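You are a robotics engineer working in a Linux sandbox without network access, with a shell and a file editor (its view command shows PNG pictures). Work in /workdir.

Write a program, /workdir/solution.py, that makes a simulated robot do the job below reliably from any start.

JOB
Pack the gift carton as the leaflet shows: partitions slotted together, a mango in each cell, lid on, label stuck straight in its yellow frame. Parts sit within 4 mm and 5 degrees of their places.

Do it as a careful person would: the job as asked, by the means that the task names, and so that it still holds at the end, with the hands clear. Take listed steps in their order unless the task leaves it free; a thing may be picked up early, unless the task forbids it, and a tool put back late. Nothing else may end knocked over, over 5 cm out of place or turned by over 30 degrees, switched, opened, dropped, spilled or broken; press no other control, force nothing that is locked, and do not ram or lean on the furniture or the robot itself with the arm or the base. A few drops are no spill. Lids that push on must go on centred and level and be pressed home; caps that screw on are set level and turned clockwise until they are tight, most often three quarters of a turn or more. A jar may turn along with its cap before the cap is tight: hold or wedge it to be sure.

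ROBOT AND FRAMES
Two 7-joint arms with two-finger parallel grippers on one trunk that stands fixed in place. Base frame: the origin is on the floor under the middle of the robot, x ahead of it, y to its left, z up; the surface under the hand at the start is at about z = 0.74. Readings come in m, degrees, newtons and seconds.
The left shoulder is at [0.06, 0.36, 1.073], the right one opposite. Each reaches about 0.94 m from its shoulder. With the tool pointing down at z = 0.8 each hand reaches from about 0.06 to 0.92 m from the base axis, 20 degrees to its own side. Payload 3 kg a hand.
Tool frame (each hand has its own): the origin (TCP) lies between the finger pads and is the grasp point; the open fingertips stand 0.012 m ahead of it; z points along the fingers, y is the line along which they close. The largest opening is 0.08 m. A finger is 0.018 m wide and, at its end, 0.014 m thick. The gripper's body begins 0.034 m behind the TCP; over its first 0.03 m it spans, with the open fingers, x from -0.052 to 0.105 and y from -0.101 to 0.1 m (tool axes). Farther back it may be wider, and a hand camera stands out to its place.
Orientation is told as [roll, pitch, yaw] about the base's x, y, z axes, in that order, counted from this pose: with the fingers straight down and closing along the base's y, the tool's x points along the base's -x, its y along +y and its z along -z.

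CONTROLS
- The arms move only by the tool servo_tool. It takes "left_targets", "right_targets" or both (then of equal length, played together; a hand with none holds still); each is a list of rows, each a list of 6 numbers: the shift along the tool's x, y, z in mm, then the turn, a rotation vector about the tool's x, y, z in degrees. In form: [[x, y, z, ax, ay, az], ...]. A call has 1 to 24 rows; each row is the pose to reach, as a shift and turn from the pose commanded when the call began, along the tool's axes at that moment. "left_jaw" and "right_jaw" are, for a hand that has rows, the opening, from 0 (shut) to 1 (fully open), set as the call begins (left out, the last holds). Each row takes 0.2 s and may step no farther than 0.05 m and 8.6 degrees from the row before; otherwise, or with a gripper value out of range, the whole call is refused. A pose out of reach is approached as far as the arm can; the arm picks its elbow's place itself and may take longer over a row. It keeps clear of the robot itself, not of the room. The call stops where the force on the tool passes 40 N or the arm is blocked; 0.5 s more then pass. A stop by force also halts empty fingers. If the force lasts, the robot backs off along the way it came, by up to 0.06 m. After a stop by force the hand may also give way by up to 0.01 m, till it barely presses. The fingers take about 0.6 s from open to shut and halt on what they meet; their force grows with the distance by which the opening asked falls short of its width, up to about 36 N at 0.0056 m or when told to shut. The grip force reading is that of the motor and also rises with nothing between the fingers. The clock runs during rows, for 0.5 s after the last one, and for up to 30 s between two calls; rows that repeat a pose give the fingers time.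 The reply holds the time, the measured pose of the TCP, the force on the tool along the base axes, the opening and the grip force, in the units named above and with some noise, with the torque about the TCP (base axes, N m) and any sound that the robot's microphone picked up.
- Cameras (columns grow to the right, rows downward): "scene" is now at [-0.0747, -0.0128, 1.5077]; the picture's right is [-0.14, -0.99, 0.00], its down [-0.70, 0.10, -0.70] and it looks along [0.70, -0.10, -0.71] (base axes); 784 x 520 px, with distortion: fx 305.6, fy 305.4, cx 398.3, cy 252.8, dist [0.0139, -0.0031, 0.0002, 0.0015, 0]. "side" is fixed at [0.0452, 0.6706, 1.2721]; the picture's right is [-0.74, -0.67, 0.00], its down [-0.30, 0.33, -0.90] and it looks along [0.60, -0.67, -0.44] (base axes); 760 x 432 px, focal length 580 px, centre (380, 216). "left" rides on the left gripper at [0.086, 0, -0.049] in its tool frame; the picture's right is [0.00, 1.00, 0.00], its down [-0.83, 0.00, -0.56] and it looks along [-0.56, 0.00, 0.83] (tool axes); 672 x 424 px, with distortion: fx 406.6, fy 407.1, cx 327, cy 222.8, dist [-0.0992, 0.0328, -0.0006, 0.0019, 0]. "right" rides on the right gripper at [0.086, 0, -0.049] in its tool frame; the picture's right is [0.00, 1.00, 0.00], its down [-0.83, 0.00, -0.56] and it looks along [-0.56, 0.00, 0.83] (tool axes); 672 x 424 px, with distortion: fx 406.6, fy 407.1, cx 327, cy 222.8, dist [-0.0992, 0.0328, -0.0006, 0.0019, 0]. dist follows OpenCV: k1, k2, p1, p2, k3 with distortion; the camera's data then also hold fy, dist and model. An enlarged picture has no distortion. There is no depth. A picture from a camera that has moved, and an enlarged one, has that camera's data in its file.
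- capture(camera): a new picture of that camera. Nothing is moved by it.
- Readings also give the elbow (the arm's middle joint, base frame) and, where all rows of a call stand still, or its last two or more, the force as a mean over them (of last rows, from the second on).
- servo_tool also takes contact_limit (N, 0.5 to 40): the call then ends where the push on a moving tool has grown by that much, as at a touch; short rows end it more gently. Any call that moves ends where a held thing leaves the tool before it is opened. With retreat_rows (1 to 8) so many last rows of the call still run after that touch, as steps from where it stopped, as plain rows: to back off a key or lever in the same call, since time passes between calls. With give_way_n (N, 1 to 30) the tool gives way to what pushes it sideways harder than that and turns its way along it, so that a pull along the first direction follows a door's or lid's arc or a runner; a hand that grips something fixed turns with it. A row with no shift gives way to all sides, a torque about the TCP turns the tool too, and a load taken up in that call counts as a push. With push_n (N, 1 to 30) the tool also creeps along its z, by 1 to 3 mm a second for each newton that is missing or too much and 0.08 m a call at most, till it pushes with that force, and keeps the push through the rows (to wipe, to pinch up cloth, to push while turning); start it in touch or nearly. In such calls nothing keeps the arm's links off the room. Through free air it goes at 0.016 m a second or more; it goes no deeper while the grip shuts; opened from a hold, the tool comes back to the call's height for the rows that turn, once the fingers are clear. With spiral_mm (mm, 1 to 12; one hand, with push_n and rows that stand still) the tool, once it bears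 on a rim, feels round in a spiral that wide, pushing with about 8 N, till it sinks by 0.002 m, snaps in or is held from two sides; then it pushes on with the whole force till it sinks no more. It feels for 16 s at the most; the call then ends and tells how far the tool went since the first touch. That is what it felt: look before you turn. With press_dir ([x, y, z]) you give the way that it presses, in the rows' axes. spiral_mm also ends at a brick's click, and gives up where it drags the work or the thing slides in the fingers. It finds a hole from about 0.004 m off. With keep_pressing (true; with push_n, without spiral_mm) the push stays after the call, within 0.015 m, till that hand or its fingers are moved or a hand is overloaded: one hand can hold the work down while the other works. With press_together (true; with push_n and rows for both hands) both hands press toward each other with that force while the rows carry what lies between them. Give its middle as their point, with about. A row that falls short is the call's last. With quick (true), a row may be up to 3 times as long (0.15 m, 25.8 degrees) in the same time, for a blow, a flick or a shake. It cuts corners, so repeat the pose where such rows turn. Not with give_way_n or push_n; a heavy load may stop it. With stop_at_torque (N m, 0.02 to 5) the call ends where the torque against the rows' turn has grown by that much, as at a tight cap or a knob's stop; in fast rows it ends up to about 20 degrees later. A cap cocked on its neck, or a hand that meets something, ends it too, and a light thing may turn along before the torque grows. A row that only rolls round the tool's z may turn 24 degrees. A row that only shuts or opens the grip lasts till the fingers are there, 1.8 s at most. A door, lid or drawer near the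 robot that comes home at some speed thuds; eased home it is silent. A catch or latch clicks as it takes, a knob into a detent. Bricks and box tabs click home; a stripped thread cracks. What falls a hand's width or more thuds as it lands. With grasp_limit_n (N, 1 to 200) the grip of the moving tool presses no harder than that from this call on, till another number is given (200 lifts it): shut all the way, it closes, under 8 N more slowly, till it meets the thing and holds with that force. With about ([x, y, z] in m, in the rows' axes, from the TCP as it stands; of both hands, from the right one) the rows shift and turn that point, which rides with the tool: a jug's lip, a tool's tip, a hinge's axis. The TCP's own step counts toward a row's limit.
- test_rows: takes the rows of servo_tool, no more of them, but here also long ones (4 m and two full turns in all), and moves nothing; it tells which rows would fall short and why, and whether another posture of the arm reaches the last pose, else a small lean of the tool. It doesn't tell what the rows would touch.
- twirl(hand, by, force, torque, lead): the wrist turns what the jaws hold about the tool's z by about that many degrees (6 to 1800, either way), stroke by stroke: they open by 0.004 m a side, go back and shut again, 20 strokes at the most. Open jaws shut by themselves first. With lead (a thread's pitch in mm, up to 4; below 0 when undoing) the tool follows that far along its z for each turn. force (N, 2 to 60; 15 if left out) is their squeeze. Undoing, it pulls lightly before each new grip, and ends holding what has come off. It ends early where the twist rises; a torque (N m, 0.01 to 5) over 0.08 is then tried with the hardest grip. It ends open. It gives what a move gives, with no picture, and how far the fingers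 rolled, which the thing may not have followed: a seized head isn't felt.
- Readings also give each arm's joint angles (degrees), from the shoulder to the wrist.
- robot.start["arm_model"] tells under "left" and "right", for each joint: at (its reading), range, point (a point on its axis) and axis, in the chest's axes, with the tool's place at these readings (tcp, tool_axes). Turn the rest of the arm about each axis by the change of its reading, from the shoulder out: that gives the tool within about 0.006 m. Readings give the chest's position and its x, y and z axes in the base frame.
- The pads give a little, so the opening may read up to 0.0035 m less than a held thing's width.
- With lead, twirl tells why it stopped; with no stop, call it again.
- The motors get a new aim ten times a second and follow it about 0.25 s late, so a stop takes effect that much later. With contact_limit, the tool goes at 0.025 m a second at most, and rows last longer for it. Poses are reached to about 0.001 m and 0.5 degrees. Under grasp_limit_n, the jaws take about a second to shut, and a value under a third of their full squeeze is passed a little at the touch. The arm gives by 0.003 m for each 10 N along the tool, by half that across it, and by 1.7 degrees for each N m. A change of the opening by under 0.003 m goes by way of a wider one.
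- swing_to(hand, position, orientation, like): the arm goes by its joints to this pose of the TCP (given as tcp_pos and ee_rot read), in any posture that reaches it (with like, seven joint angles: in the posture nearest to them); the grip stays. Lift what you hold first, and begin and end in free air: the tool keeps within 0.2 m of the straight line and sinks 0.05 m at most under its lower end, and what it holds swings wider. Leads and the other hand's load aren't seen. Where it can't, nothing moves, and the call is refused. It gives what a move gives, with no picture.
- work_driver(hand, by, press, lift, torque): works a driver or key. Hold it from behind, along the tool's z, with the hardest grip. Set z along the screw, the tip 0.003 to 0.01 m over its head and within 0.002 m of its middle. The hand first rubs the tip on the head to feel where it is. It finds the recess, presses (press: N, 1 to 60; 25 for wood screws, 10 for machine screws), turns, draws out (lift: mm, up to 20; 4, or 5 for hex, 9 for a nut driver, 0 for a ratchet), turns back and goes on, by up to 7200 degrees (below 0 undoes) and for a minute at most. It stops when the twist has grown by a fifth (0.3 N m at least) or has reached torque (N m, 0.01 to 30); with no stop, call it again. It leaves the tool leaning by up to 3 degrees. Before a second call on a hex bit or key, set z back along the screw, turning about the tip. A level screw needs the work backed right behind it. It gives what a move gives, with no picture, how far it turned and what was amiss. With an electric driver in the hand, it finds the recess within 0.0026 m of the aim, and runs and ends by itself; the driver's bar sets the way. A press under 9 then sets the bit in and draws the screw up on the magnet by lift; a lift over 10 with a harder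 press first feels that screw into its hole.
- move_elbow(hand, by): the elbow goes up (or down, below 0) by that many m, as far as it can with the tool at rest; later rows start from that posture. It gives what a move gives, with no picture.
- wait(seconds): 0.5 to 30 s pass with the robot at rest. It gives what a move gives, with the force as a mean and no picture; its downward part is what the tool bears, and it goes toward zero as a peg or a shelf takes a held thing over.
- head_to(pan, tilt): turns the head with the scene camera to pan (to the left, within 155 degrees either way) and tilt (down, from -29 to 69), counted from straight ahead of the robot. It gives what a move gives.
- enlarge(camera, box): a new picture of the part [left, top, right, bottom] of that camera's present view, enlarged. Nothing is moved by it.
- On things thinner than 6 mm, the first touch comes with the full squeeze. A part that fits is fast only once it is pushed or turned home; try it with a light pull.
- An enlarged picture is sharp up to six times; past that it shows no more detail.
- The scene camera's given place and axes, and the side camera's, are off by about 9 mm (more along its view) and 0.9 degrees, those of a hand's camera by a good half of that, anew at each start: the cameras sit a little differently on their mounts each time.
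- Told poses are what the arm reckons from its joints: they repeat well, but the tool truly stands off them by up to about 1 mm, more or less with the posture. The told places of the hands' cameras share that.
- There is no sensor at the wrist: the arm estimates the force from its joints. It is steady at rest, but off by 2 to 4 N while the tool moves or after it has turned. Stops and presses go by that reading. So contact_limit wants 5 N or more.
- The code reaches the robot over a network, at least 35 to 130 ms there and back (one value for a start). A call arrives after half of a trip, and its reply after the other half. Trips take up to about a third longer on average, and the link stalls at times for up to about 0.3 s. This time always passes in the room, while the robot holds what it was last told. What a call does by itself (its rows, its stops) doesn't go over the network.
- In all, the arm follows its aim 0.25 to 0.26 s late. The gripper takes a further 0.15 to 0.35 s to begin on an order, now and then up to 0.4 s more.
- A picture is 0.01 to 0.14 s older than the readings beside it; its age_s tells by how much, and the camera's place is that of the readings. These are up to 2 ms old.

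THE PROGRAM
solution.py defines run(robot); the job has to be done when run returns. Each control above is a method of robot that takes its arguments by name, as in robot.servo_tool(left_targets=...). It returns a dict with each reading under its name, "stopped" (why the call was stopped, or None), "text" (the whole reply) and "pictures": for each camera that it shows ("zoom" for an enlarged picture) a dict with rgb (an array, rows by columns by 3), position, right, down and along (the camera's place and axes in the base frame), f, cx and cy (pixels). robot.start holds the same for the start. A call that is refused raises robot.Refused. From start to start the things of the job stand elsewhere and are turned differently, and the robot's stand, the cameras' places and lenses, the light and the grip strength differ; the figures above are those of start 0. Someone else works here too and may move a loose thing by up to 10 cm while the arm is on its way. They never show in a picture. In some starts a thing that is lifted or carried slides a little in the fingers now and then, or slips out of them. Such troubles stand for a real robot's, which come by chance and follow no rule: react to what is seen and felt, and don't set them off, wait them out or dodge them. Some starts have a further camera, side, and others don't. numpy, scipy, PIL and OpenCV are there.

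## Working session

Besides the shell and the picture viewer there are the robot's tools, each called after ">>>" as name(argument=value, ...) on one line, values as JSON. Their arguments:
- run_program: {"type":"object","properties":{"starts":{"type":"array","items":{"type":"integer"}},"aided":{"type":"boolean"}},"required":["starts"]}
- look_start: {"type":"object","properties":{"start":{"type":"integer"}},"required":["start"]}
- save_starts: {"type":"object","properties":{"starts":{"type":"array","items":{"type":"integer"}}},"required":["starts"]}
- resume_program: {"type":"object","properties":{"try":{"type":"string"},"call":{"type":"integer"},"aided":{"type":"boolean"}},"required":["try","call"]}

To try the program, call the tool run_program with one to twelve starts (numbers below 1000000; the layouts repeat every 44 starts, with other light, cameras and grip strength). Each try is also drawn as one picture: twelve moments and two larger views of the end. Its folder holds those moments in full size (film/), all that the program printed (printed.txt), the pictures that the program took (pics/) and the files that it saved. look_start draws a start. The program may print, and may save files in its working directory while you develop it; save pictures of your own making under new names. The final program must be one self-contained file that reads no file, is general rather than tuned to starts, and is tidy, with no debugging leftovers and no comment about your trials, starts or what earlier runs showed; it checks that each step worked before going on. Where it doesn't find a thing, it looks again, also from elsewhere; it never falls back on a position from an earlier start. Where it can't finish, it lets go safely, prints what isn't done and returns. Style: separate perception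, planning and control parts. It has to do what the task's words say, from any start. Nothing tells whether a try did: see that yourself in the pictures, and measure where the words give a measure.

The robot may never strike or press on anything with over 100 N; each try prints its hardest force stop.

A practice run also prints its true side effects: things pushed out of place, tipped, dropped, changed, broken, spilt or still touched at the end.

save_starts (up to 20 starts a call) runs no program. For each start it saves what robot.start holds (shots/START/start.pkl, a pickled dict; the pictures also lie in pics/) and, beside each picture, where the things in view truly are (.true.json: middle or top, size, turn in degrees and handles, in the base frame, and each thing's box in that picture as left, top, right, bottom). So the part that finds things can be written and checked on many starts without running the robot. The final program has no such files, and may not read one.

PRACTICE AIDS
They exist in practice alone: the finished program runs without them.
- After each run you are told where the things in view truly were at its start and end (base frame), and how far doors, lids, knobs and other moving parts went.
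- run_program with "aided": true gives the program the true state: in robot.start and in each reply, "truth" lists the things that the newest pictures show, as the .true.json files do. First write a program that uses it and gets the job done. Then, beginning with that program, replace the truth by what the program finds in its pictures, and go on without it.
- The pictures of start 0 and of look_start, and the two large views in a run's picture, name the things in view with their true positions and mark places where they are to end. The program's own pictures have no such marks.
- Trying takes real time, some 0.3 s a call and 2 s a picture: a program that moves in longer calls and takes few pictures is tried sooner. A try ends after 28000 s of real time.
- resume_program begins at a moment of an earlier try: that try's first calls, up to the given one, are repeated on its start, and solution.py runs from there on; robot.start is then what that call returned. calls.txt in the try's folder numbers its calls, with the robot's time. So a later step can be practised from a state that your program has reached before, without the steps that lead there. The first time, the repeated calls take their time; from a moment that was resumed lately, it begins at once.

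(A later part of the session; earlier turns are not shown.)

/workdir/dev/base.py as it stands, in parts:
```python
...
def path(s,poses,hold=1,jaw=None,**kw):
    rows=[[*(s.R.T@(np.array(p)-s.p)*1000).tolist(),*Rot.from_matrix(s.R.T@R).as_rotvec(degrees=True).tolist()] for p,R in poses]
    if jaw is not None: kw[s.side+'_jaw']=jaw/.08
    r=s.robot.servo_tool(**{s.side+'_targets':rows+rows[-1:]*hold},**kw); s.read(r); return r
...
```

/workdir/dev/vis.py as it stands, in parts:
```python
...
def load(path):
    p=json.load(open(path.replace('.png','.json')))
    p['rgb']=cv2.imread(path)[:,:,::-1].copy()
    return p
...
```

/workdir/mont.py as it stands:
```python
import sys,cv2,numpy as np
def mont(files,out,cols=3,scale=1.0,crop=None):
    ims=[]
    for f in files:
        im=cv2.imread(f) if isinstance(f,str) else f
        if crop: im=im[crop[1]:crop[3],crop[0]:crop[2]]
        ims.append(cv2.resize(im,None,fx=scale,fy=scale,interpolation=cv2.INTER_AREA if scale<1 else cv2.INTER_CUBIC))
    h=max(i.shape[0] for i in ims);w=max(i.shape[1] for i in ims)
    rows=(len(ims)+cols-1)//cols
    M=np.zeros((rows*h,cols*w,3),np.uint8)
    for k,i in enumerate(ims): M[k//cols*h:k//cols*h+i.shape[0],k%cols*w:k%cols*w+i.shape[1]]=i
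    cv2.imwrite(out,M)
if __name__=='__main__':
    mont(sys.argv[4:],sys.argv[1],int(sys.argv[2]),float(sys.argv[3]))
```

>>> run_program(starts=[5], aided=true)

```text
start 5: the program ran to its end; ended at 424 s after 283 calls; force stops 0; side effects: none; picture: runs/020_start5/film.png
truly, at the start (base frame, m): two-slot partition middle [0.695, 0.055, 0.774], turned 0.0 degrees; one-slot partition middle [0.695, 0.09, 0.774], turned 0.0 degrees; one-slot partition middle [0.695, 0.125, 0.774], turned 0.0 degrees; gift mango middle [0.585, 0.195, 0.773], turned 2.0 degrees; gift mango middle [0.586, 0.294, 0.773], turned 175.0 degrees; gift mango middle [0.7, 0.202, 0.772], turned -4.0 degrees; gift mango middle [0.703, 0.285, 0.773], turned 1.0 degrees; gift mango middle [0.821, 0.204, 0.773], turned -178.0 degrees; gift mango middle [0.82, 0.285, 0.773], turned -4.0 degrees; carton lid middle [0.557, -0.424, 0.774], turned -99.0 degrees; class label middle [0.847, -0.41, 0.808], turned -90.0 degrees; folded orange t-shirt middle [0.694, 0.507, 0.769], turned -89.0 degrees; folded orange t-shirt middle [0.688, 0.513, 0.75], turned -91.0 degrees; gift carton middle [0.695, -0.11, 0.779], turned -90.0 degrees; gift carton board middle [0.695, -0.11, 0.774], turned -90.0 degrees
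truly, at the end (base frame, m): two-slot partition middle [0.695, -0.111, 0.778], turned 0.0 degrees; one-slot partition middle [0.737, -0.11, 0.778], turned 90.0 degrees; one-slot partition middle [0.653, -0.111, 0.778], turned -90.0 degrees; gift mango middle [0.778, -0.169, 0.777], turned -90.0 degrees; gift mango middle [0.694, -0.167, 0.777], turned -90.0 degrees; gift mango middle [0.778, -0.054, 0.776], turned 90.0 degrees; gift mango middle [0.612, -0.17, 0.777], turned -90.0 degrees; gift mango middle [0.695, -0.056, 0.777], turned 90.0 degrees; gift mango middle [0.612, -0.054, 0.777], turned -91.0 degrees; carton lid middle [0.694, -0.11, 0.81], turned -90.0 degrees; class label middle [0.632, -0.113, 0.813], turned -91.0 degrees; folded orange t-shirt middle [0.694, 0.507, 0.769], turned -89.0 degrees; folded orange t-shirt middle [0.688, 0.513, 0.75], turned -91.0 degrees
mango [ 0.    -0.     0.777] -90.0 16
mango [-0.001  0.002  0.777] -90.0 16
mango [ 0.    -0.001  0.776] 90.0 7
mango [ 0.    -0.001  0.777] -90.0 16
mango [ 0.    -0.003  0.777] 90.0 16
mango [ 0.    -0.001  0.777] -91.0 16
lid z 0.8294 0.0136
lid [0.695, -0.112, 0.81] -90.0 0 [ 0.695 -0.111  0.   ]
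skew 3 [ 0.05233596 -0.57279037 -0.81802942]
pinch [-0.4, -3.7, 4.4] 0.0004
label in hand [0.0002 0.0011 0.0246] -87.0
label [-0.001 -0.001  0.   ] -91.0 [0.813, 0.814]
```

>>> run_program(starts=[0,1,2,3,4,6,7,11,15,24], aided=true)

```text
start 0: the program ran to its end; ended at 345 s after 249 calls; force stops 0; side effects: none; picture: runs/021_start0/film.png
truly, at the start (base frame, m): two-slot partition middle [0.645, 0.105, 0.774], turned 0.0 degrees; one-slot partition middle [0.645, 0.14, 0.774], turned 0.0 degrees; one-slot partition middle [0.645, 0.175, 0.774], turned 0.0 degrees; gift mango middle [0.535, 0.245, 0.773], turned 2.0 degrees; gift mango middle [0.536, 0.344, 0.773], turned 175.0 degrees; gift mango middle [0.65, 0.252, 0.772], turned -4.0 degrees; gift mango middle [0.653, 0.335, 0.773], turned 1.0 degrees; gift mango middle [0.771, 0.254, 0.773], turned -178.0 degrees; gift mango middle [0.77, 0.335, 0.773], turned -4.0 degrees; carton lid middle [0.562, -0.425, 0.774], turned -175.0 degrees; class label middle [0.797, -0.36, 0.808], turned -90.0 degrees; gift carton middle [0.645, -0.06, 0.779], turned -90.0 degrees; folded orange t-shirt middle [0.644, 0.557, 0.769], turned -89.0 degrees; gift carton board middle [0.645, -0.06, 0.774], turned -90.0 degrees; folded orange t-shirt middle [0.638, 0.563, 0.75], turned -91.0 degrees; gift carton leaflet middle [0.935, -0.06, 0.873], turned -90.0 degrees
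truly, at the end (base frame, m): two-slot partition middle [0.645, -0.06, 0.778], turned 0.0 degrees; one-slot partition middle [0.687, -0.06, 0.778], turned -90.0 degrees; one-slot partition middle [0.603, -0.06, 0.778], turned -90.0 degrees; gift mango middle [0.728, -0.119, 0.777], turned 90.0 degrees; gift mango middle [0.645, -0.119, 0.777], turned 90.0 degrees; gift mango middle [0.728, -0.004, 0.776], turned -90.0 degrees; gift mango middle [0.569, -0.115, 0.776], turned -89.0 degrees; gift mango middle [0.639, -0.005, 0.776], turned 91.0 degrees; gift mango middle [0.562, -0.003, 0.777], turned -91.0 degrees; carton lid middle [0.645, -0.06, 0.81], turned -90.0 degrees; class label middle [0.798, -0.389, 0.808], turned -97.0 degrees; folded orange t-shirt middle [0.644, 0.557, 0.769], turned -89.0 degrees; folded orange t-shirt middle [0.638, 0.563, 0.75], turned -91.0 degrees
mango [-0.    -0.001  0.777] 90.0 16
mango [ 0.    -0.001  0.777] 90.0 16
mango [-0.    -0.002  0.776] -90.0 7
mango [0.007 0.003 0.776] -89.0 7
mango [-0.006 -0.003  0.776] 91.0 7
mango [ 0.    -0.001  0.777] -91.0 16
lid z 0.8299 0.0136
lid [0.645, -0.06, 0.81] -90.0 0 [ 0.645 -0.06   0.   ]
skew 0 [ 0.         -0.57357644 -0.81915204]
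pinch [-0.9, -0.8, 0.0] 0.0
label in hand [-0.215  -0.2603  0.1995] -97.0
label [ 0.215 -0.329 -0.005] -97.0 [0.808, 0.809]

start 1: the program ran to its end; ended at 358 s after 247 calls; force stops 0; side effects: none; picture: runs/021_start1/film.png
truly, at the start (base frame, m): two-slot partition middle [0.645, 0.105, 0.774], turned 0.0 degrees; one-slot partition middle [0.645, 0.14, 0.774], turned 0.0 degrees; one-slot partition middle [0.645, 0.175, 0.774], turned 0.0 degrees; gift mango middle [0.535, 0.245, 0.773], turned 2.0 degrees; gift mango middle [0.536, 0.344, 0.773], turned 175.0 degrees; gift mango middle [0.65, 0.252, 0.772], turned -4.0 degrees; gift mango middle [0.653, 0.335, 0.773], turned 1.0 degrees; gift mango middle [0.771, 0.255, 0.773], turned -178.0 degrees; gift mango middle [0.77, 0.336, 0.773], turned -4.0 degrees; carton lid middle [0.569, -0.405, 0.774], turned -30.0 degrees; class label middle [0.797, -0.36, 0.808], turned -90.0 degrees; gift carton middle [0.645, -0.06, 0.779], turned -90.0 degrees; gift carton board middle [0.645, -0.06, 0.774], turned -90.0 degrees
truly, at the end (base frame, m): two-slot partition middle [0.644, -0.058, 0.778], turned 0.0 degrees; one-slot partition middle [0.686, -0.058, 0.778], turned -90.0 degrees; one-slot partition middle [0.603, -0.058, 0.778], turned -90.0 degrees; gift mango middle [0.727, -0.114, 0.777], turned -90.0 degrees; gift mango middle [0.644, -0.112, 0.777], turned 91.0 degrees; gift mango middle [0.727, -0.001, 0.776], turned -90.0 degrees; gift mango middle [0.562, -0.115, 0.777], turned -91.0 degrees; gift mango middle [0.644, -0.001, 0.777], turned 89.0 degrees; gift mango middle [0.561, -0.004, 0.777], turned -90.0 degrees; carton lid middle [0.644, -0.058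, 0.81], turned -90.0 degrees; class label middle [0.583, -0.057, 0.814], turned -90.0 degrees; folded orange t-shirt middle [0.643, 0.558, 0.769], turned -89.0 degrees; folded orange t-shirt middle [0.637, 0.563, 0.75], turned -91.0 degrees
mango [-0.     0.002  0.777] -90.0 16
mango [0.    0.004 0.777] 91.0 16
mango [-0.    -0.001  0.776] -90.0 7
mango [0.001 0.001 0.777] -91.0 16
mango [ 0.    -0.001  0.777] 89.0 16
mango [ 0.    -0.004  0.777] -90.0 16
lid z 0.829 0.0135
lid [0.644, -0.058, 0.81] -90.0 0 [ 0.644 -0.058  0.   ]
skew 0 [ 0.         -0.57357644 -0.81915204]
pinch [-3.5, -3.9, -0.4] 0.0007
label in hand [-0.0004  0.0014  0.0262] -87.0
label [0.001 0.001 0.001] -90.0 [0.813, 0.814]

start 2: the program ran to its end; ended at 343 s after 247 calls; force stops 0; side effects: none; picture: runs/021_start2/film.png
truly, at the start (base frame, m): two-slot partition middle [0.645, 0.105, 0.774], turned 0.0 degrees; one-slot partition middle [0.645, 0.14, 0.774], turned 0.0 degrees; one-slot partition middle [0.645, 0.175, 0.774], turned 0.0 degrees; gift mango middle [0.535, 0.245, 0.773], turned 2.0 degrees; gift mango middle [0.536, 0.344, 0.773], turned 175.0 degrees; gift mango middle [0.65, 0.252, 0.772], turned -4.0 degrees; gift mango middle [0.653, 0.335, 0.773], turned 1.0 degrees; gift mango middle [0.771, 0.254, 0.773], turned -178.0 degrees; gift mango middle [0.77, 0.335, 0.773], turned -4.0 degrees; carton lid middle [0.555, -0.381, 0.774], turned -34.0 degrees; class label middle [0.797, -0.36, 0.808], turned -90.0 degrees; folded orange t-shirt middle [0.644, 0.557, 0.769], turned -89.0 degrees; folded orange t-shirt middle [0.638, 0.563, 0.75], turned -91.0 degrees; gift carton middle [0.645, -0.06, 0.779], turned -90.0 degrees; gift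 carton board middle [0.645, -0.06, 0.774], turned -90.0 degrees; gift carton leaflet middle [0.935, -0.06, 0.873], turned -90.0 degrees
truly, at the end (base frame, m): two-slot partition middle [0.644, -0.058, 0.778], turned 0.0 degrees; one-slot partition middle [0.685, -0.058, 0.778], turned -90.0 degrees; one-slot partition middle [0.602, -0.058, 0.778], turned -90.0 degrees; gift mango middle [0.727, -0.117, 0.777], turned -90.0 degrees; gift mango middle [0.643, -0.116, 0.777], turned 89.0 degrees; gift mango middle [0.727, -0.001, 0.776], turned -90.0 degrees; gift mango middle [0.561, -0.116, 0.777], turned -91.0 degrees; gift mango middle [0.645, 0.001, 0.777], turned 89.0 degrees; gift mango middle [0.561, 0.0, 0.777], turned -91.0 degrees; carton lid middle [0.645, -0.056, 0.81], turned -90.0 degrees; class label middle [0.582, -0.061, 0.813], turned -90.0 degrees; folded orange t-shirt middle [0.644, 0.557, 0.769], turned -89.0 degrees; folded orange t-shirt middle [0.638, 0.563, 0.75], turned -91.0 degrees
mango [ 0.001 -0.001  0.777] -90.0 16
mango [0.    0.    0.777] 90.0 16
mango [-0.    -0.001  0.776] -90.0 7
mango [0.    0.    0.777] -91.0 16
mango [0.    0.001 0.777] 90.0 16
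mango [ 0.    -0.     0.777] -91.0 16
lid z 0.8285 0.0137
lid [0.644, -0.059, 0.81] -90.0 0 [ 0.644 -0.06   0.   ]
skew 0 [ 0.         -0.57357644 -0.81915204]
pinch [0.4, -1.8, 1.1] 0.0004
label in hand [0.0003 0.0009 0.03  ] -91.0
label [-0.    -0.002  0.   ] -90.0 [0.813, 0.814]

start 3: the program ran to its end; ended at 338 s after 247 calls; force stops 0; side effects: none; picture: runs/021_start3/film.png
truly, at the start (base frame, m): two-slot partition middle [0.645, 0.055, 0.774], turned 0.0 degrees; one-slot partition middle [0.645, 0.09, 0.774], turned 0.0 degrees; one-slot partition middle [0.645, 0.125, 0.774], turned 0.0 degrees; gift mango middle [0.535, 0.195, 0.773], turned 2.0 degrees; gift mango middle [0.536, 0.294, 0.773], turned 175.0 degrees; gift mango middle [0.434, 0.058, 0.765], turned 133.0 degrees; gift mango middle [0.653, 0.285, 0.773], turned 1.0 degrees; gift mango middle [0.771, 0.205, 0.773], turned -178.0 degrees; gift mango middle [0.77, 0.286, 0.773], turned -4.0 degrees; carton lid middle [0.507, -0.421, 0.774], turned 140.0 degrees; class label middle [0.797, -0.41, 0.808], turned -90.0 degrees; gift carton middle [0.645, -0.11, 0.779], turned -90.0 degrees; gift carton board middle [0.645, -0.11, 0.774], turned -90.0 degrees; folded orange t-shirt middle [0.643, 0.508, 0.769], turned -89.0 degrees; folded orange t-shirt middle [0.637, 0.513, 0.75], turned -91.0 degrees; gift carton leaflet middle [0.941, -0.111, 0.873], turned -91.0 degrees
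truly, at the end (base frame, m): two-slot partition middle [0.644, -0.109, 0.778], turned 0.0 degrees; one-slot partition middle [0.686, -0.109, 0.778], turned -90.0 degrees; one-slot partition middle [0.603, -0.108, 0.778], turned -90.0 degrees; gift mango middle [0.652, -0.166, 0.776], turned -90.0 degrees; gift mango middle [0.728, -0.052, 0.777], turned 91.0 degrees; gift mango middle [0.727, -0.167, 0.777], turned 90.0 degrees; gift mango middle [0.569, -0.164, 0.776], turned -90.0 degrees; gift mango middle [0.637, -0.055, 0.776], turned 91.0 degrees; gift mango middle [0.561, -0.051, 0.777], turned -90.0 degrees; carton lid middle [0.644, -0.108, 0.81], turned -90.0 degrees; class label middle [0.58, -0.11, 0.814], turned -90.0 degrees; folded orange t-shirt middle [0.643, 0.508, 0.769], turned -89.0 degrees; folded orange t-shirt middle [0.637, 0.513, 0.75], turned -91.0 degrees
mango [-0.    -0.     0.777] 90.0 16
mango [0.008 0.001 0.776] -90.0 7
mango [ 0.001 -0.001  0.777] 91.0 16
mango [0.007 0.003 0.776] -90.0 7
mango [-0.007 -0.004  0.776] 91.0 7
mango [0.    0.    0.777] -90.0 16
lid z 0.8285 0.0137
lid [0.644, -0.11, 0.81] -90.0 0 [ 0.644 -0.109  0.   ]
skew 0 [ 0.         -0.57357644 -0.81915204]
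pinch [-0.6, 3.3, 5.9] 0.0004
label in hand [0.0021 0.     0.0341] -91.0
label [-0.002  0.     0.001] -90.0 [0.813, 0.815]

start 4: the program ran to its end; ended at 347 s after 249 calls; force stops 0; side effects: none; picture: runs/021_start4/film.png
truly, at the start (base frame, m): two-slot partition middle [0.645, 0.105, 0.774], turned 0.0 degrees; one-slot partition middle [0.645, 0.14, 0.774], turned 0.0 degrees; one-slot partition middle [0.645, 0.175, 0.774], turned 0.0 degrees; gift mango middle [0.535, 0.245, 0.773], turned 2.0 degrees; gift mango middle [0.536, 0.344, 0.773], turned 175.0 degrees; gift mango middle [0.65, 0.252, 0.772], turned -4.0 degrees; gift mango middle [0.653, 0.335, 0.773], turned 1.0 degrees; gift mango middle [0.771, 0.254, 0.773], turned -178.0 degrees; gift mango middle [0.77, 0.335, 0.773], turned -4.0 degrees; carton lid middle [0.622, -0.453, 0.774], turned 136.0 degrees; class label middle [0.797, -0.36, 0.808], turned -90.0 degrees; folded orange t-shirt middle [0.644, 0.557, 0.769], turned -89.0 degrees; folded orange t-shirt middle [0.638, 0.563, 0.75], turned -91.0 degrees; gift carton middle [0.645, -0.06, 0.779], turned -90.0 degrees; gift carton board middle [0.645, -0.06, 0.774], turned -90.0 degrees; gift carton leaflet middle [0.947, -0.057, 0.873], turned -90.0 degrees
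truly, at the end (base frame, m): two-slot partition middle [0.643, -0.057, 0.778], turned 0.0 degrees; one-slot partition middle [0.685, -0.058, 0.778], turned -90.0 degrees; one-slot partition middle [0.602, -0.058, 0.778], turned -90.0 degrees; gift mango middle [0.727, -0.115, 0.777], turned 90.0 degrees; gift mango middle [0.643, -0.115, 0.777], turned 89.0 degrees; gift mango middle [0.727, 0.0, 0.776], turned -90.0 degrees; gift mango middle [0.562, -0.113, 0.777], turned -90.0 degrees; gift mango middle [0.644, 0.002, 0.777], turned 89.0 degrees; gift mango middle [0.56, 0.001, 0.777], turned -89.0 degrees; carton lid middle [0.643, -0.056, 0.81], turned -90.0 degrees; class label middle [0.582, -0.055, 0.813], turned -90.0 degrees; folded orange t-shirt middle [0.644, 0.557, 0.769], turned -89.0 degrees; folded orange t-shirt middle [0.638, 0.563, 0.75], turned -91.0 degrees
mango [-0.     0.     0.777] 90.0 16
mango [-0.001  0.     0.777] 89.0 16
mango [-0.    -0.001  0.776] -90.0 7
mango [0.001 0.002 0.777] -90.0 16
mango [0.    0.001 0.777] 89.0 16
mango [-0.001  0.     0.777] -89.0 16
lid z 0.8292 0.0137
lid [0.644, -0.056, 0.81] -90.0 0 [ 0.644 -0.057  0.   ]
skew 0 [ 0.         -0.57357644 -0.81915204]
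pinch [-0.5, 1.4, 1.6] 0.0004
label in hand [0.     0.0009 0.03  ] -90.0
label [-0.     0.001  0.   ] -90.0 [0.813, 0.814]

start 6: the program ran to its end; ended at 366 s after 249 calls; force stops 0; side effects: none; picture: runs/021_start6/film.png
truly, at the start (base frame, m): two-slot partition middle [0.645, 0.105, 0.774], turned 0.0 degrees; one-slot partition middle [0.645, 0.14, 0.774], turned 0.0 degrees; one-slot partition middle [0.645, 0.175, 0.774], turned 0.0 degrees; gift mango middle [0.535, 0.245, 0.773], turned 2.0 degrees; gift mango middle [0.536, 0.344, 0.773], turned 175.0 degrees; gift mango middle [0.65, 0.252, 0.772], turned -4.0 degrees; gift mango middle [0.653, 0.335, 0.773], turned 1.0 degrees; gift mango middle [0.771, 0.254, 0.773], turned -178.0 degrees; gift mango middle [0.77, 0.335, 0.773], turned -4.0 degrees; carton lid middle [0.515, -0.408, 0.774], turned 43.0 degrees; class label middle [0.797, -0.36, 0.808], turned -90.0 degrees; gift carton middle [0.645, -0.06, 0.779], turned -90.0 degrees; gift carton board middle [0.645, -0.06, 0.774], turned -90.0 degrees; folded orange t-shirt middle [0.644, 0.557, 0.769], turned -89.0 degrees; folded orange t-shirt middle [0.638, 0.563, 0.75], turned -91.0 degrees; gift carton leaflet middle [0.944, -0.053, 0.873], turned -89.0 degrees
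truly, at the end (base frame, m): two-slot partition middle [0.644, -0.058, 0.778], turned 0.0 degrees; one-slot partition middle [0.686, -0.058, 0.778], turned -90.0 degrees; one-slot partition middle [0.602, -0.057, 0.778], turned -91.0 degrees; gift mango middle [0.727, -0.116, 0.777], turned 90.0 degrees; gift mango middle [0.643, -0.117, 0.777], turned 90.0 degrees; gift mango middle [0.727, 0.0, 0.776], turned -90.0 degrees; gift mango middle [0.561, -0.115, 0.777], turned -91.0 degrees; gift mango middle [0.644, 0.0, 0.777], turned 90.0 degrees; gift mango middle [0.561, 0.001, 0.777], turned -91.0 degrees; carton lid middle [0.645, -0.057, 0.81], turned -90.0 degrees; class label middle [0.582, -0.06, 0.813], turned -90.0 degrees; folded orange t-shirt middle [0.644, 0.557, 0.769], turned -89.0 degrees; folded orange t-shirt middle [0.638, 0.563, 0.75], turned -91.0 degrees
mango [-0.    -0.     0.777] 90.0 16
mango [-0.001 -0.001  0.777] 90.0 16
mango [-0.    -0.     0.776] -90.0 7
mango [ 0.    -0.     0.777] -91.0 16
mango [-0.001 -0.001  0.777] 90.0 16
mango [ 0.    -0.001  0.777] -91.0 16
lid z 0.8301 0.0137
lid [0.644, -0.059, 0.81] -90.0 0 [ 0.644 -0.059  0.   ]
skew 0 [ 0.         -0.57357644 -0.81915204]
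pinch [-4.0, -2.3, 1.9] 0.0004
label in hand [-0.0002  0.0005  0.0304] -91.0
label [-0.    -0.001  0.   ] -90.0 [0.813, 0.814]

start 7: the program ran to its end; ended at 64 s after 45 calls; force stops 0; side effects: none; picture: runs/021_start7/film.png
truly, at the start (base frame, m): two-slot partition middle [0.695, 0.155, 0.774], turned 0.0 degrees; one-slot partition middle [0.695, 0.19, 0.774], turned 0.0 degrees; one-slot partition middle [0.695, 0.225, 0.774], turned 0.0 degrees; gift mango middle [0.585, 0.295, 0.773], turned 2.0 degrees; gift mango middle [0.586, 0.394, 0.773], turned 175.0 degrees; gift mango middle [0.7, 0.302, 0.772], turned -4.0 degrees; gift mango middle [0.703, 0.385, 0.773], turned 1.0 degrees; gift mango middle [0.821, 0.304, 0.773], turned -178.0 degrees; gift mango middle [0.82, 0.385, 0.773], turned -4.0 degrees; carton lid middle [0.565, -0.349, 0.773], turned 180.0 degrees; class label middle [0.847, -0.31, 0.808], turned -90.0 degrees; gift carton middle [0.695, -0.01, 0.779], turned -90.0 degrees; gift carton board middle [0.695, -0.01, 0.774], turned -90.0 degrees; folded orange t-shirt middle [0.694, 0.607, 0.769], turned -89.0 degrees; folded orange t-shirt middle [0.688, 0.613, 0.75], turned -91.0 degrees
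truly, at the end (base frame, m): two-slot partition middle [0.694, -0.01, 0.778], turned 0.0 degrees; one-slot partition middle [0.685, 0.164, 0.763], turned 0.0 degrees; one-slot partition middle [0.695, 0.225, 0.774], turned 0.0 degrees; gift mango middle [0.585, 0.295, 0.773], turned 2.0 degrees; gift mango middle [0.586, 0.394, 0.773], turned 175.0 degrees; gift mango middle [0.7, 0.302, 0.772], turned -4.0 degrees; gift mango middle [0.703, 0.385, 0.773], turned 1.0 degrees; gift mango middle [0.821, 0.304, 0.773], turned -178.0 degrees; gift mango middle [0.82, 0.385, 0.773], turned -4.0 degrees; carton lid middle [0.565, -0.349, 0.773], turned 180.0 degrees; class label middle [0.847, -0.31, 0.808], turned -90.0 degrees; gift carton middle [0.694, -0.01, 0.779], turned -90.0 degrees; gift carton board middle [0.695, -0.01, 0.774], turned -90.0 degrees; gift carton leaflet middle [0.995, -0.018, 0.873], turned -91.0 degrees; folded orange t-shirt middle [0.694, 0.607, 0.769], turned -89.0 degrees
partition slipped 1
partition fallen {'name': 'one-slot partition', 'centre': [0.685, 0.164, 0.763], 'size': [0.229, 0.003, 0.052], 'yaw': 0.0, 'tilt': 90, 'foot_top_z': [0.762, 0.765]}

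start 11: the program ran to its end; ended at 363 s after 249 calls; force stops 0; side effects: carton label is still touched; picture: runs/021_start11/film.png
truly, at the start (base frame, m): two-slot partition middle [0.645, 0.105, 0.774], turned 0.0 degrees; one-slot partition middle [0.645, 0.14, 0.774], turned 0.0 degrees; one-slot partition middle [0.645, 0.175, 0.774], turned 0.0 degrees; gift mango middle [0.535, 0.245, 0.773], turned 2.0 degrees; gift mango middle [0.536, 0.344, 0.773], turned 175.0 degrees; gift mango middle [0.916, 0.261, 0.765], turned -88.0 degrees; gift mango middle [0.653, 0.335, 0.773], turned 1.0 degrees; gift mango middle [0.771, 0.254, 0.773], turned -178.0 degrees; gift mango middle [0.77, 0.335, 0.773], turned -4.0 degrees; carton lid middle [0.551, -0.432, 0.774], turned -28.0 degrees; class label middle [0.797, -0.36, 0.808], turned -90.0 degrees; gift carton middle [0.645, -0.06, 0.779], turned -90.0 degrees; gift carton board middle [0.645, -0.06, 0.774], turned -90.0 degrees
truly, at the end (base frame, m): two-slot partition middle [0.644, -0.059, 0.778], turned 0.0 degrees; one-slot partition middle [0.686, -0.06, 0.778], turned -90.0 degrees; one-slot partition middle [0.603, -0.059, 0.778], turned -90.0 degrees; gift mango middle [0.727, -0.118, 0.777], turned 89.0 degrees; gift mango middle [0.644, -0.118, 0.777], turned 90.0 degrees; gift mango middle [0.55, 0.002, 0.777], turned -93.0 degrees; gift mango middle [0.727, -0.002, 0.777], turned -90.0 degrees; gift mango middle [0.561, -0.119, 0.777], turned 90.0 degrees; gift mango middle [0.645, -0.002, 0.777], turned -90.0 degrees; carton lid middle [0.569, -0.366, 0.774], turned -40.0 degrees; class label middle [0.448, -0.491, 1.024], turned -104.0 degrees; folded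 orange t-shirt middle [0.644, 0.557, 0.769], turned -89.0 degrees; folded orange t-shirt middle [0.638, 0.563, 0.75], turned -91.0 degrees
mango [-0.     0.     0.777] 89.0 16
mango [0.    0.    0.777] 90.0 16
mango [-0.    -0.     0.777] -90.0 16
mango [ 0.    -0.001  0.777] 90.0 16
mango [ 0.001 -0.     0.777] -90.0 16
mango [-0.011  0.004  0.777] -93.0 11
lid z 0.8243 0.0
lid [0.569, -0.366, 0.774] -40.0 0 [ 0.644 -0.06   0.   ]
skew 0 [ 0.         -0.57357644 -0.81915204]
pinch [0.2, -1.2, -0.7] 0.0005
label in hand [0.0006 0.0007 0.0265] -38.0
label [-0.0151  0.0165  0.097 ] -151.0 [0.875, 0.946]

start 15: the program ran to its end; ended at 440 s after 283 calls; force stops 0; side effects: none; picture: runs/021_start15/film.png
truly, at the start (base frame, m): two-slot partition middle [0.645, 0.005, 0.774], turned 0.0 degrees; one-slot partition middle [0.645, 0.04, 0.774], turned 0.0 degrees; one-slot partition middle [0.645, 0.075, 0.774], turned 0.0 degrees; gift mango middle [0.535, 0.145, 0.773], turned 2.0 degrees; gift mango middle [0.536, 0.244, 0.773], turned 175.0 degrees; gift mango middle [0.65, 0.152, 0.772], turned -4.0 degrees; gift mango middle [0.653, 0.235, 0.773], turned 1.0 degrees; gift mango middle [0.771, 0.154, 0.773], turned -178.0 degrees; gift mango middle [0.77, 0.235, 0.773], turned -4.0 degrees; carton lid middle [0.596, -0.505, 0.774], turned -101.0 degrees; class label middle [0.797, -0.46, 0.808], turned -90.0 degrees; folded orange t-shirt middle [0.644, 0.457, 0.769], turned -89.0 degrees; folded orange t-shirt middle [0.638, 0.463, 0.75], turned -91.0 degrees; gift carton middle [0.645, -0.16, 0.779], turned -90.0 degrees; gift carton board middle [0.645, -0.16, 0.774], turned -90.0 degrees
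truly, at the end (base frame, m): two-slot partition middle [0.644, -0.16, 0.778], turned 0.0 degrees; one-slot partition middle [0.686, -0.16, 0.778], turned 90.0 degrees; one-slot partition middle [0.602, -0.16, 0.778], turned -90.0 degrees; gift mango middle [0.727, -0.217, 0.777], turned -89.0 degrees; gift mango middle [0.644, -0.218, 0.777], turned -90.0 degrees; gift mango middle [0.728, -0.103, 0.776], turned 90.0 degrees; gift mango middle [0.562, -0.222, 0.777], turned -91.0 degrees; gift mango middle [0.644, -0.103, 0.777], turned 90.0 degrees; gift mango middle [0.561, -0.103, 0.777], turned -90.0 degrees; carton lid middle [0.645, -0.159, 0.81], turned -90.0 degrees; class label middle [0.583, -0.159, 0.814], turned -90.0 degrees; folded orange t-shirt middle [0.644, 0.457, 0.769], turned -89.0 degrees; folded orange t-shirt middle [0.638, 0.463, 0.75], turned -91.0 degrees
mango [-0.     0.001  0.777] -89.0 16
mango [0.    0.    0.777] -90.0 16
mango [ 0.001 -0.001  0.776] 90.0 7
mango [ 0.001 -0.004  0.777] -91.0 16
mango [ 0.    -0.001  0.777] 90.0 16
mango [ 0.    -0.001  0.777] -90.0 16
lid z 0.8295 0.0134
lid [0.645, -0.16, 0.81] -90.0 0 [ 0.644 -0.16   0.   ]
skew 0 [ 0.         -0.57357644 -0.81915204]
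pinch [-2.3, 0.7, 1.0] 0.0004
label in hand [0.0007 0.0008 0.0244] -86.0
label [0.    0.001 0.001] -90.0 [0.813, 0.815]

start 24: the program ran to its end; ended at 361 s after 249 calls; force stops 0; side effects: none; picture: runs/021_start24/film.png
truly, at the start (base frame, m): two-slot partition middle [0.695, 0.205, 0.774], turned 0.0 degrees; one-slot partition middle [0.695, 0.24, 0.774], turned 0.0 degrees; one-slot partition middle [0.695, 0.275, 0.774], turned 0.0 degrees; gift mango middle [0.585, 0.345, 0.773], turned 2.0 degrees; gift mango middle [0.586, 0.444, 0.773], turned 175.0 degrees; gift mango middle [0.7, 0.352, 0.772], turned -4.0 degrees; gift mango middle [0.703, 0.435, 0.773], turned 1.0 degrees; gift mango middle [0.821, 0.355, 0.773], turned -178.0 degrees; gift mango middle [0.82, 0.436, 0.773], turned -4.0 degrees; carton lid middle [0.603, -0.346, 0.773], turned -87.0 degrees; class label middle [0.847, -0.26, 0.808], turned -90.0 degrees; gift carton middle [0.695, 0.04, 0.779], turned -90.0 degrees; gift carton board middle [0.695, 0.04, 0.774], turned -90.0 degrees
truly, at the end (base frame, m): two-slot partition middle [0.694, 0.042, 0.778], turned 0.0 degrees; one-slot partition middle [0.735, 0.041, 0.778], turned -90.0 degrees; one-slot partition middle [0.652, 0.042, 0.778], turned -90.0 degrees; gift mango middle [0.778, -0.015, 0.777], turned 90.0 degrees; gift mango middle [0.694, -0.016, 0.777], turned 90.0 degrees; gift mango middle [0.778, 0.1, 0.776], turned -90.0 degrees; gift mango middle [0.611, -0.016, 0.777], turned -90.0 degrees; gift mango middle [0.693, 0.1, 0.777], turned 89.0 degrees; gift mango middle [0.61, 0.1, 0.777], turned -90.0 degrees; carton lid middle [0.695, 0.042, 0.81], turned -90.0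 degrees; class label middle [0.633, 0.04, 0.813], turned -90.0 degrees; folded orange t-shirt middle [0.693, 0.658, 0.769], turned -89.0 degrees; folded orange t-shirt middle [0.687, 0.663, 0.75], turned -91.0 degrees
mango [0.001 0.001 0.777] 90.0 16
mango [0.    0.    0.777] 90.0 16
mango [0.001 0.    0.776] -90.0 7
mango [0.    0.    0.777] -90.0 16
mango [-0.001  0.     0.777] 89.0 16
mango [-0.001  0.001  0.777] -90.0 16
lid z 0.8293 0.0137
lid [0.694, 0.041, 0.81] -90.0 0 [0.694 0.042 0.   ]
skew 13 [ 0.22495105 -0.55887571 -0.79815723]
pinch [-0.3, -0.2, 1.6] 0.0006
label in hand [0.0035 0.0013 0.0275] -91.0
label [ 0.001 -0.001  0.   ] -90.0 [0.813, 0.814]
```

```bash
cd /workdir; cat > dev/ana.py <<'E'
import pickle,glob,sys,numpy as np
from scipy.spatial.transform import Rotation as Rot
R0=np.diag([-1.,1,-1])
for d in sorted(glob.glob(sys.argv[1])):
    L=pickle.load(open(d+'/log.pkl','rb')); print('==',d)
    held={}; last=None; prev=None
    for i,(tag,r) in enumerate(L):
        if 't' not in r: continue
        if r['stopped'] and 'changed by as much' not in r['stopped']: print('  stop',i,tag,r['stopped'][:110])
        for s in('left','right'):
            p=np.array(r[s+'_tcp_pos']); R=Rot.from_euler('xyz',r[s+'_ee_rot'],degrees=True).as_matrix()@R0; w=r[s+'_gripper_width']; g=r[s+'_grasp_force']
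            ts=[t for t in r['truth'] if any(n in t['name'] for n in('mango','partition','lid','label'))]
            if g>3 and w>.0002 and ts:
                nm='partition' if .001<w<.004 else 'lid' if .01<w<.02 else 'mango' if w>.04 else 'label'
                ts=[t for t in ts if nm in t['name']]
                if not ts: continue
                t=min(ts,key=lambda t:np.linalg.norm(R.T@(np.array(t['centre'])-p)*[1,3,1])); q=R.T@(np.array(t['centre'])-p)*1000
                if s in held and np.abs(q-held[s][0]).max()>2.2 and nm!='label': print('  slide',i,tag,nm,held[s][0].round(1),'->',q.round(1),'tilt',held[s][1],t['tilt'],'tcp',p.round(3))
                held[s]=(q,t['tilt'],nm,p)
            elif s in held:
                if w<.0003 : print('  lost',i,tag,held[s][2],held[s][3],p,[ (t['centre'],t['yaw'],t['tilt']) for t in ts if held[s][2] in t['name']][:3])
                del held[s]
E
python3 dev/ana.py 'runs/02[01]_*' | cut -c1-260
```

```text
== runs/020_start5
== runs/021_start0
== runs/021_start1
== runs/021_start11
  stop 208 lidgrip stopped in row 8 (right hand): the held thing left the tool; the commanded pose is now the measured one
  lost 208 lidgrip lid [ 0.5509 -0.433   0.8928] [ 0.6056 -0.2119  0.8923] [([0.569, -0.366, 0.774], -40.0, 0)]
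== runs/021_start15
== runs/021_start2
== runs/021_start24
== runs/021_start3
== runs/021_start4
== runs/021_start6
== runs/021_start7
  lost 43 pgrip1 partition [0.6468 0.19   0.7918] [0.6467 0.1902 0.902 ] [([0.694, -0.01, 0.778], 0.0, 0), ([0.685, 0.164, 0.763], 0.0, 90), ([0.695, 0.225, 0.774], 0.0, 0)]
  stop 44 pgrip1 stopped in row 2 (left hand): the held thing left the tool; the commanded pose is now the measured one
```

```bash
cd /workdir; cat > dev/data.py <<'E'
import pickle,glob,cv2,numpy as np,sys
sys.path.insert(0,'/workdir')
from mont import mont
def pics(d,tag=None):
    out=[]
    for e in pickle.load(open(d+'/pics.pkl','rb')):
        if tag is None or e['tag'] in tag.split(','):
            e['pic']['rgb']=cv2.imdecode(e['pic']['rgb'],1); out.append(e)
    return out
RUNS={int(d.split('start')[1]):d for d in sorted(glob.glob('/workdir/runs/02[01]_*'))}
def show(ims,cols,scale,crop=None): mont([np.ascontiguousarray(i[:,:,::-1]) for i in ims],'/tmp/m.png',cols,scale,crop)
E
python3 - <<'E'
import sys; sys.path.insert(0,'dev')
from data import *
ims=[]
for s in (0,3,5,4):
    P=pics(RUNS[s],'label,labelat,labelpinch,labelheld'); ims+=[e['pic']['rgb'] for e in P]
    for e in P[1:]: print(s,e['tag'],e['p'],[(t['centre'],t['foot_top_z']) for t in e['truth'] if 'label' in t['name']])
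show(ims,4,.55)
E
```

```text
0 labelat [ 0.7974 -0.3376  0.8155] [([0.797, -0.36, 0.808], [0.808, 0.809])]
0 labelpinch [ 0.7969 -0.3396  0.8253] [([0.798, -0.389, 0.808], [0.808, 0.809])]
0 labelheld [ 0.797  -0.3599  0.9353] [([0.798, -0.389, 0.808], [0.808, 0.809])]
3 labelat [ 0.7972 -0.3874  0.8154] [([0.797, -0.41, 0.808], [0.808, 0.809])]
3 labelpinch [ 0.7976 -0.39    0.8271] [([0.796, -0.42, 0.818], [0.808, 0.828])]
3 labelheld [ 0.7968 -0.4103  0.9359] [([0.795, -0.429, 0.907], [0.878, 0.937])]
5 labelat [ 0.8473 -0.3875  0.8153] [([0.847, -0.41, 0.808], [0.808, 0.809])]
5 labelpinch [ 0.8462 -0.3898  0.8248] [([0.847, -0.414, 0.82], [0.808, 0.833])]
5 labelheld [ 0.846  -0.4102  0.9344] [([0.847, -0.424, 0.913], [0.883, 0.943])]
4 labelat [ 0.7968 -0.3375  0.816 ] [([0.797, -0.36, 0.808], [0.808, 0.809])]
4 labelpinch [ 0.7966 -0.3402  0.8251] [([0.797, -0.367, 0.819], [0.809, 0.829])]
4 labelheld [ 0.7967 -0.3602  0.9356] [([0.797, -0.377, 0.91], [0.881, 0.94])]
```

View /tmp/m.png

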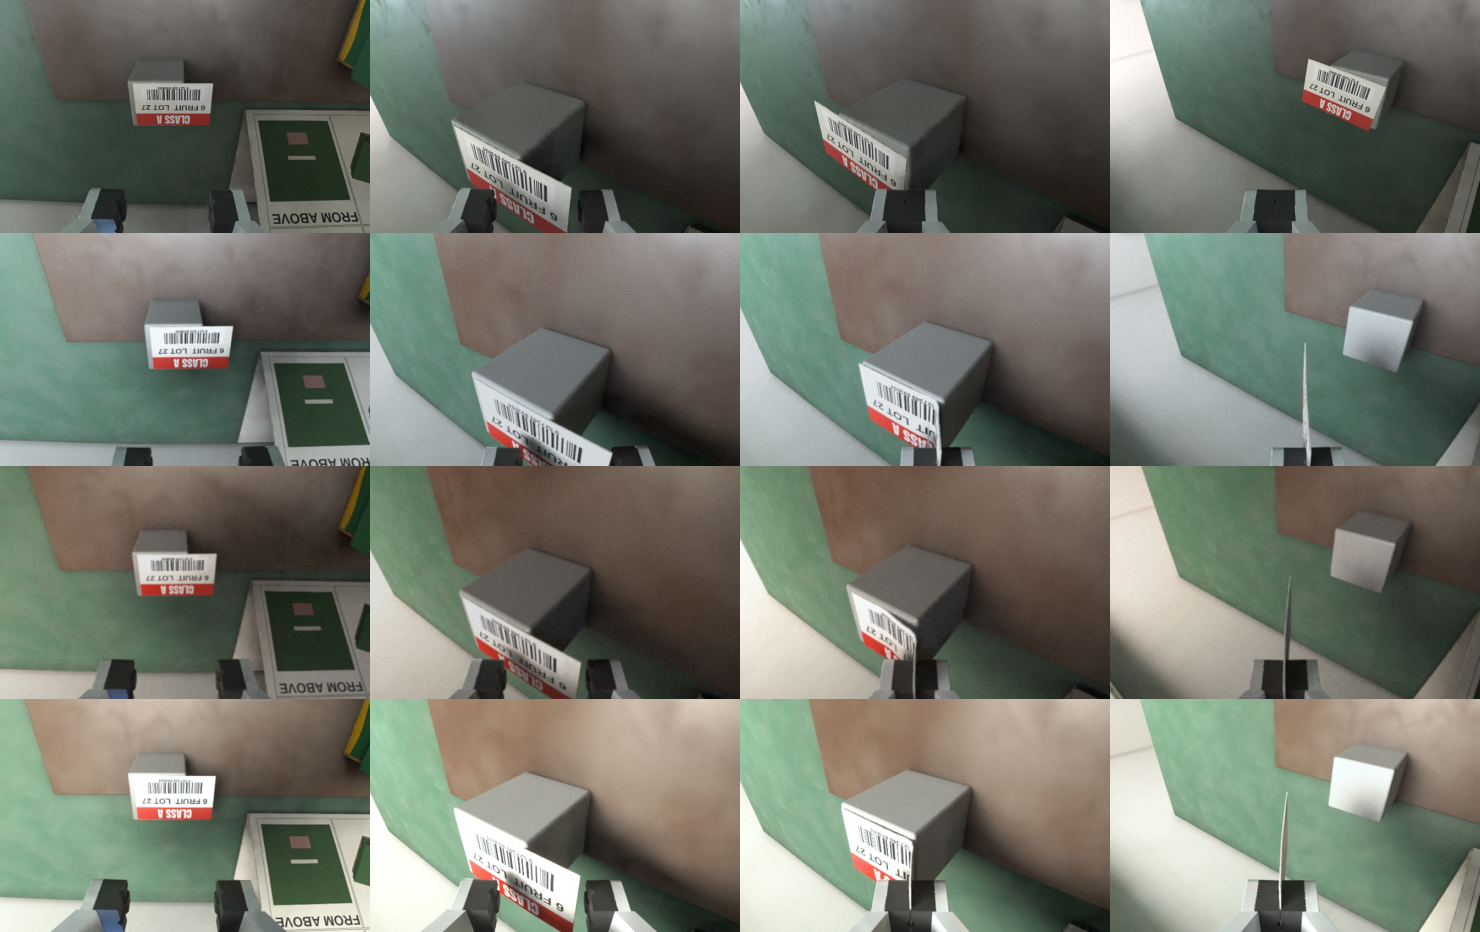

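```bash
cd /workdir; python3 - <<'E'
import sys; sys.path.insert(0,'dev')
from data import *
ims=[]
for s in (0,3,6):
    P=pics(RUNS[s]); g=lambda t,k=0:[e for e in P if e['tag']==t][k]['pic']['rgb']
    ims+=[g('cal',3),g('cal',4),g('pcarton1'),g('mcarton',4)]
for s in (0,3):
    P=pics(RUNS[s]); g=lambda t,k=0:[e for e in P if e['tag']==t][k]['pic']['rgb']
    ims+=[g('rack0'),g('pgrip0'),g('phover0'),g('pseated1')]
show(ims,4,.56)
E
```

```text
(no output)
```

View /tmp/m.png

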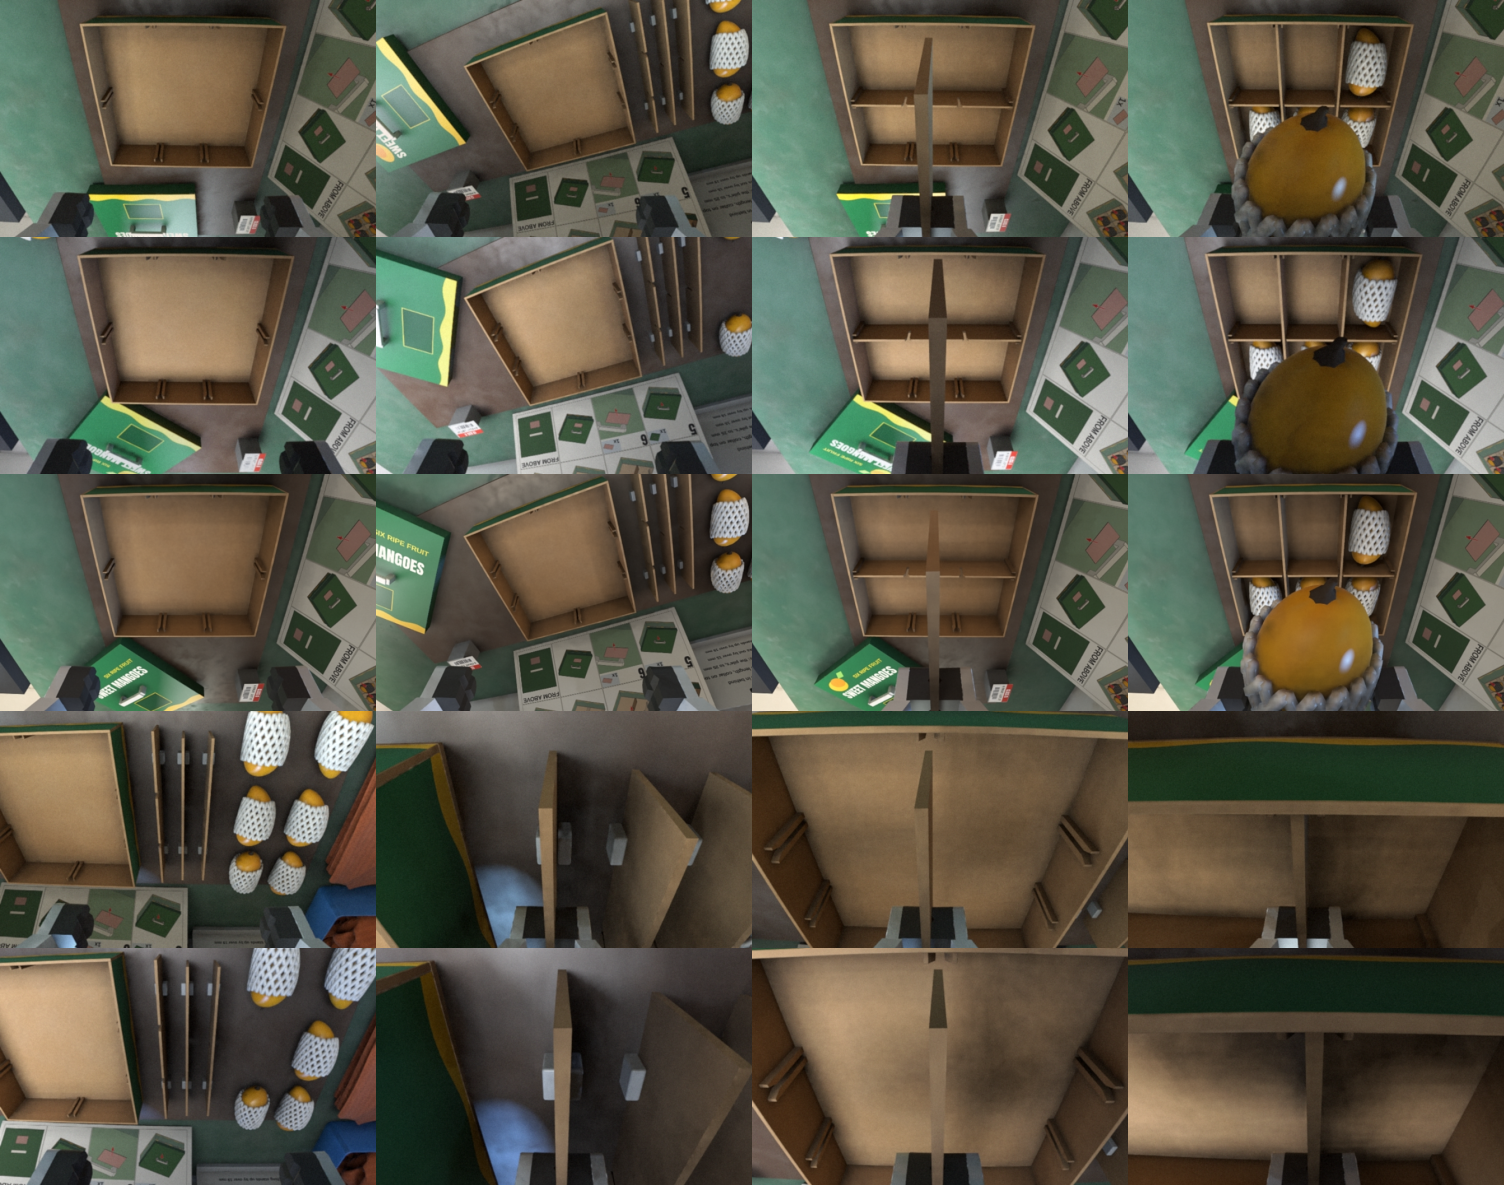

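```bash
cd /workdir; python3 - <<'E'
import sys; sys.path.insert(0,'dev')
from data import *
ims=[]
for s in (3,11,15):
    P=pics(RUNS[s]); g=lambda t,k=0:[e for e in P if e['tag']==t][k]['pic']['rgb']
    ims+=[g('mangoes'),g('mango',0),g('mango',-1),g('mdone',4)]
for s in (0,6):
    P=pics(RUNS[s]); g=lambda t,k=0:[e for e in P if e['tag']==t][k]['pic']['rgb']
    ims+=[g('lid'),g('lidover'),g('labeldone'),g('scene_l')[60:484,56:728]]
show(ims,4,.56)
print({k:v for k,v in P[3]['pic'].items() if k!='rgb'})
E
```

```text
{'position': array([0.5401, 0.0652, 1.0959]), 'right': array([0.768 , 0.6404, 0.0027]), 'down': array([ 0.5287, -0.6365,  0.5616]), 'along': array([ 0.3614, -0.43  , -0.8274]), 'f': 406.6, 'cx': 327.0, 'cy': 222.8, 'fy': 407.1, 'dist': array([-0.0992,  0.0328, -0.0006,  0.0019,  0.    ]), 'model': 'radial', 'age_s': 0.017}
```

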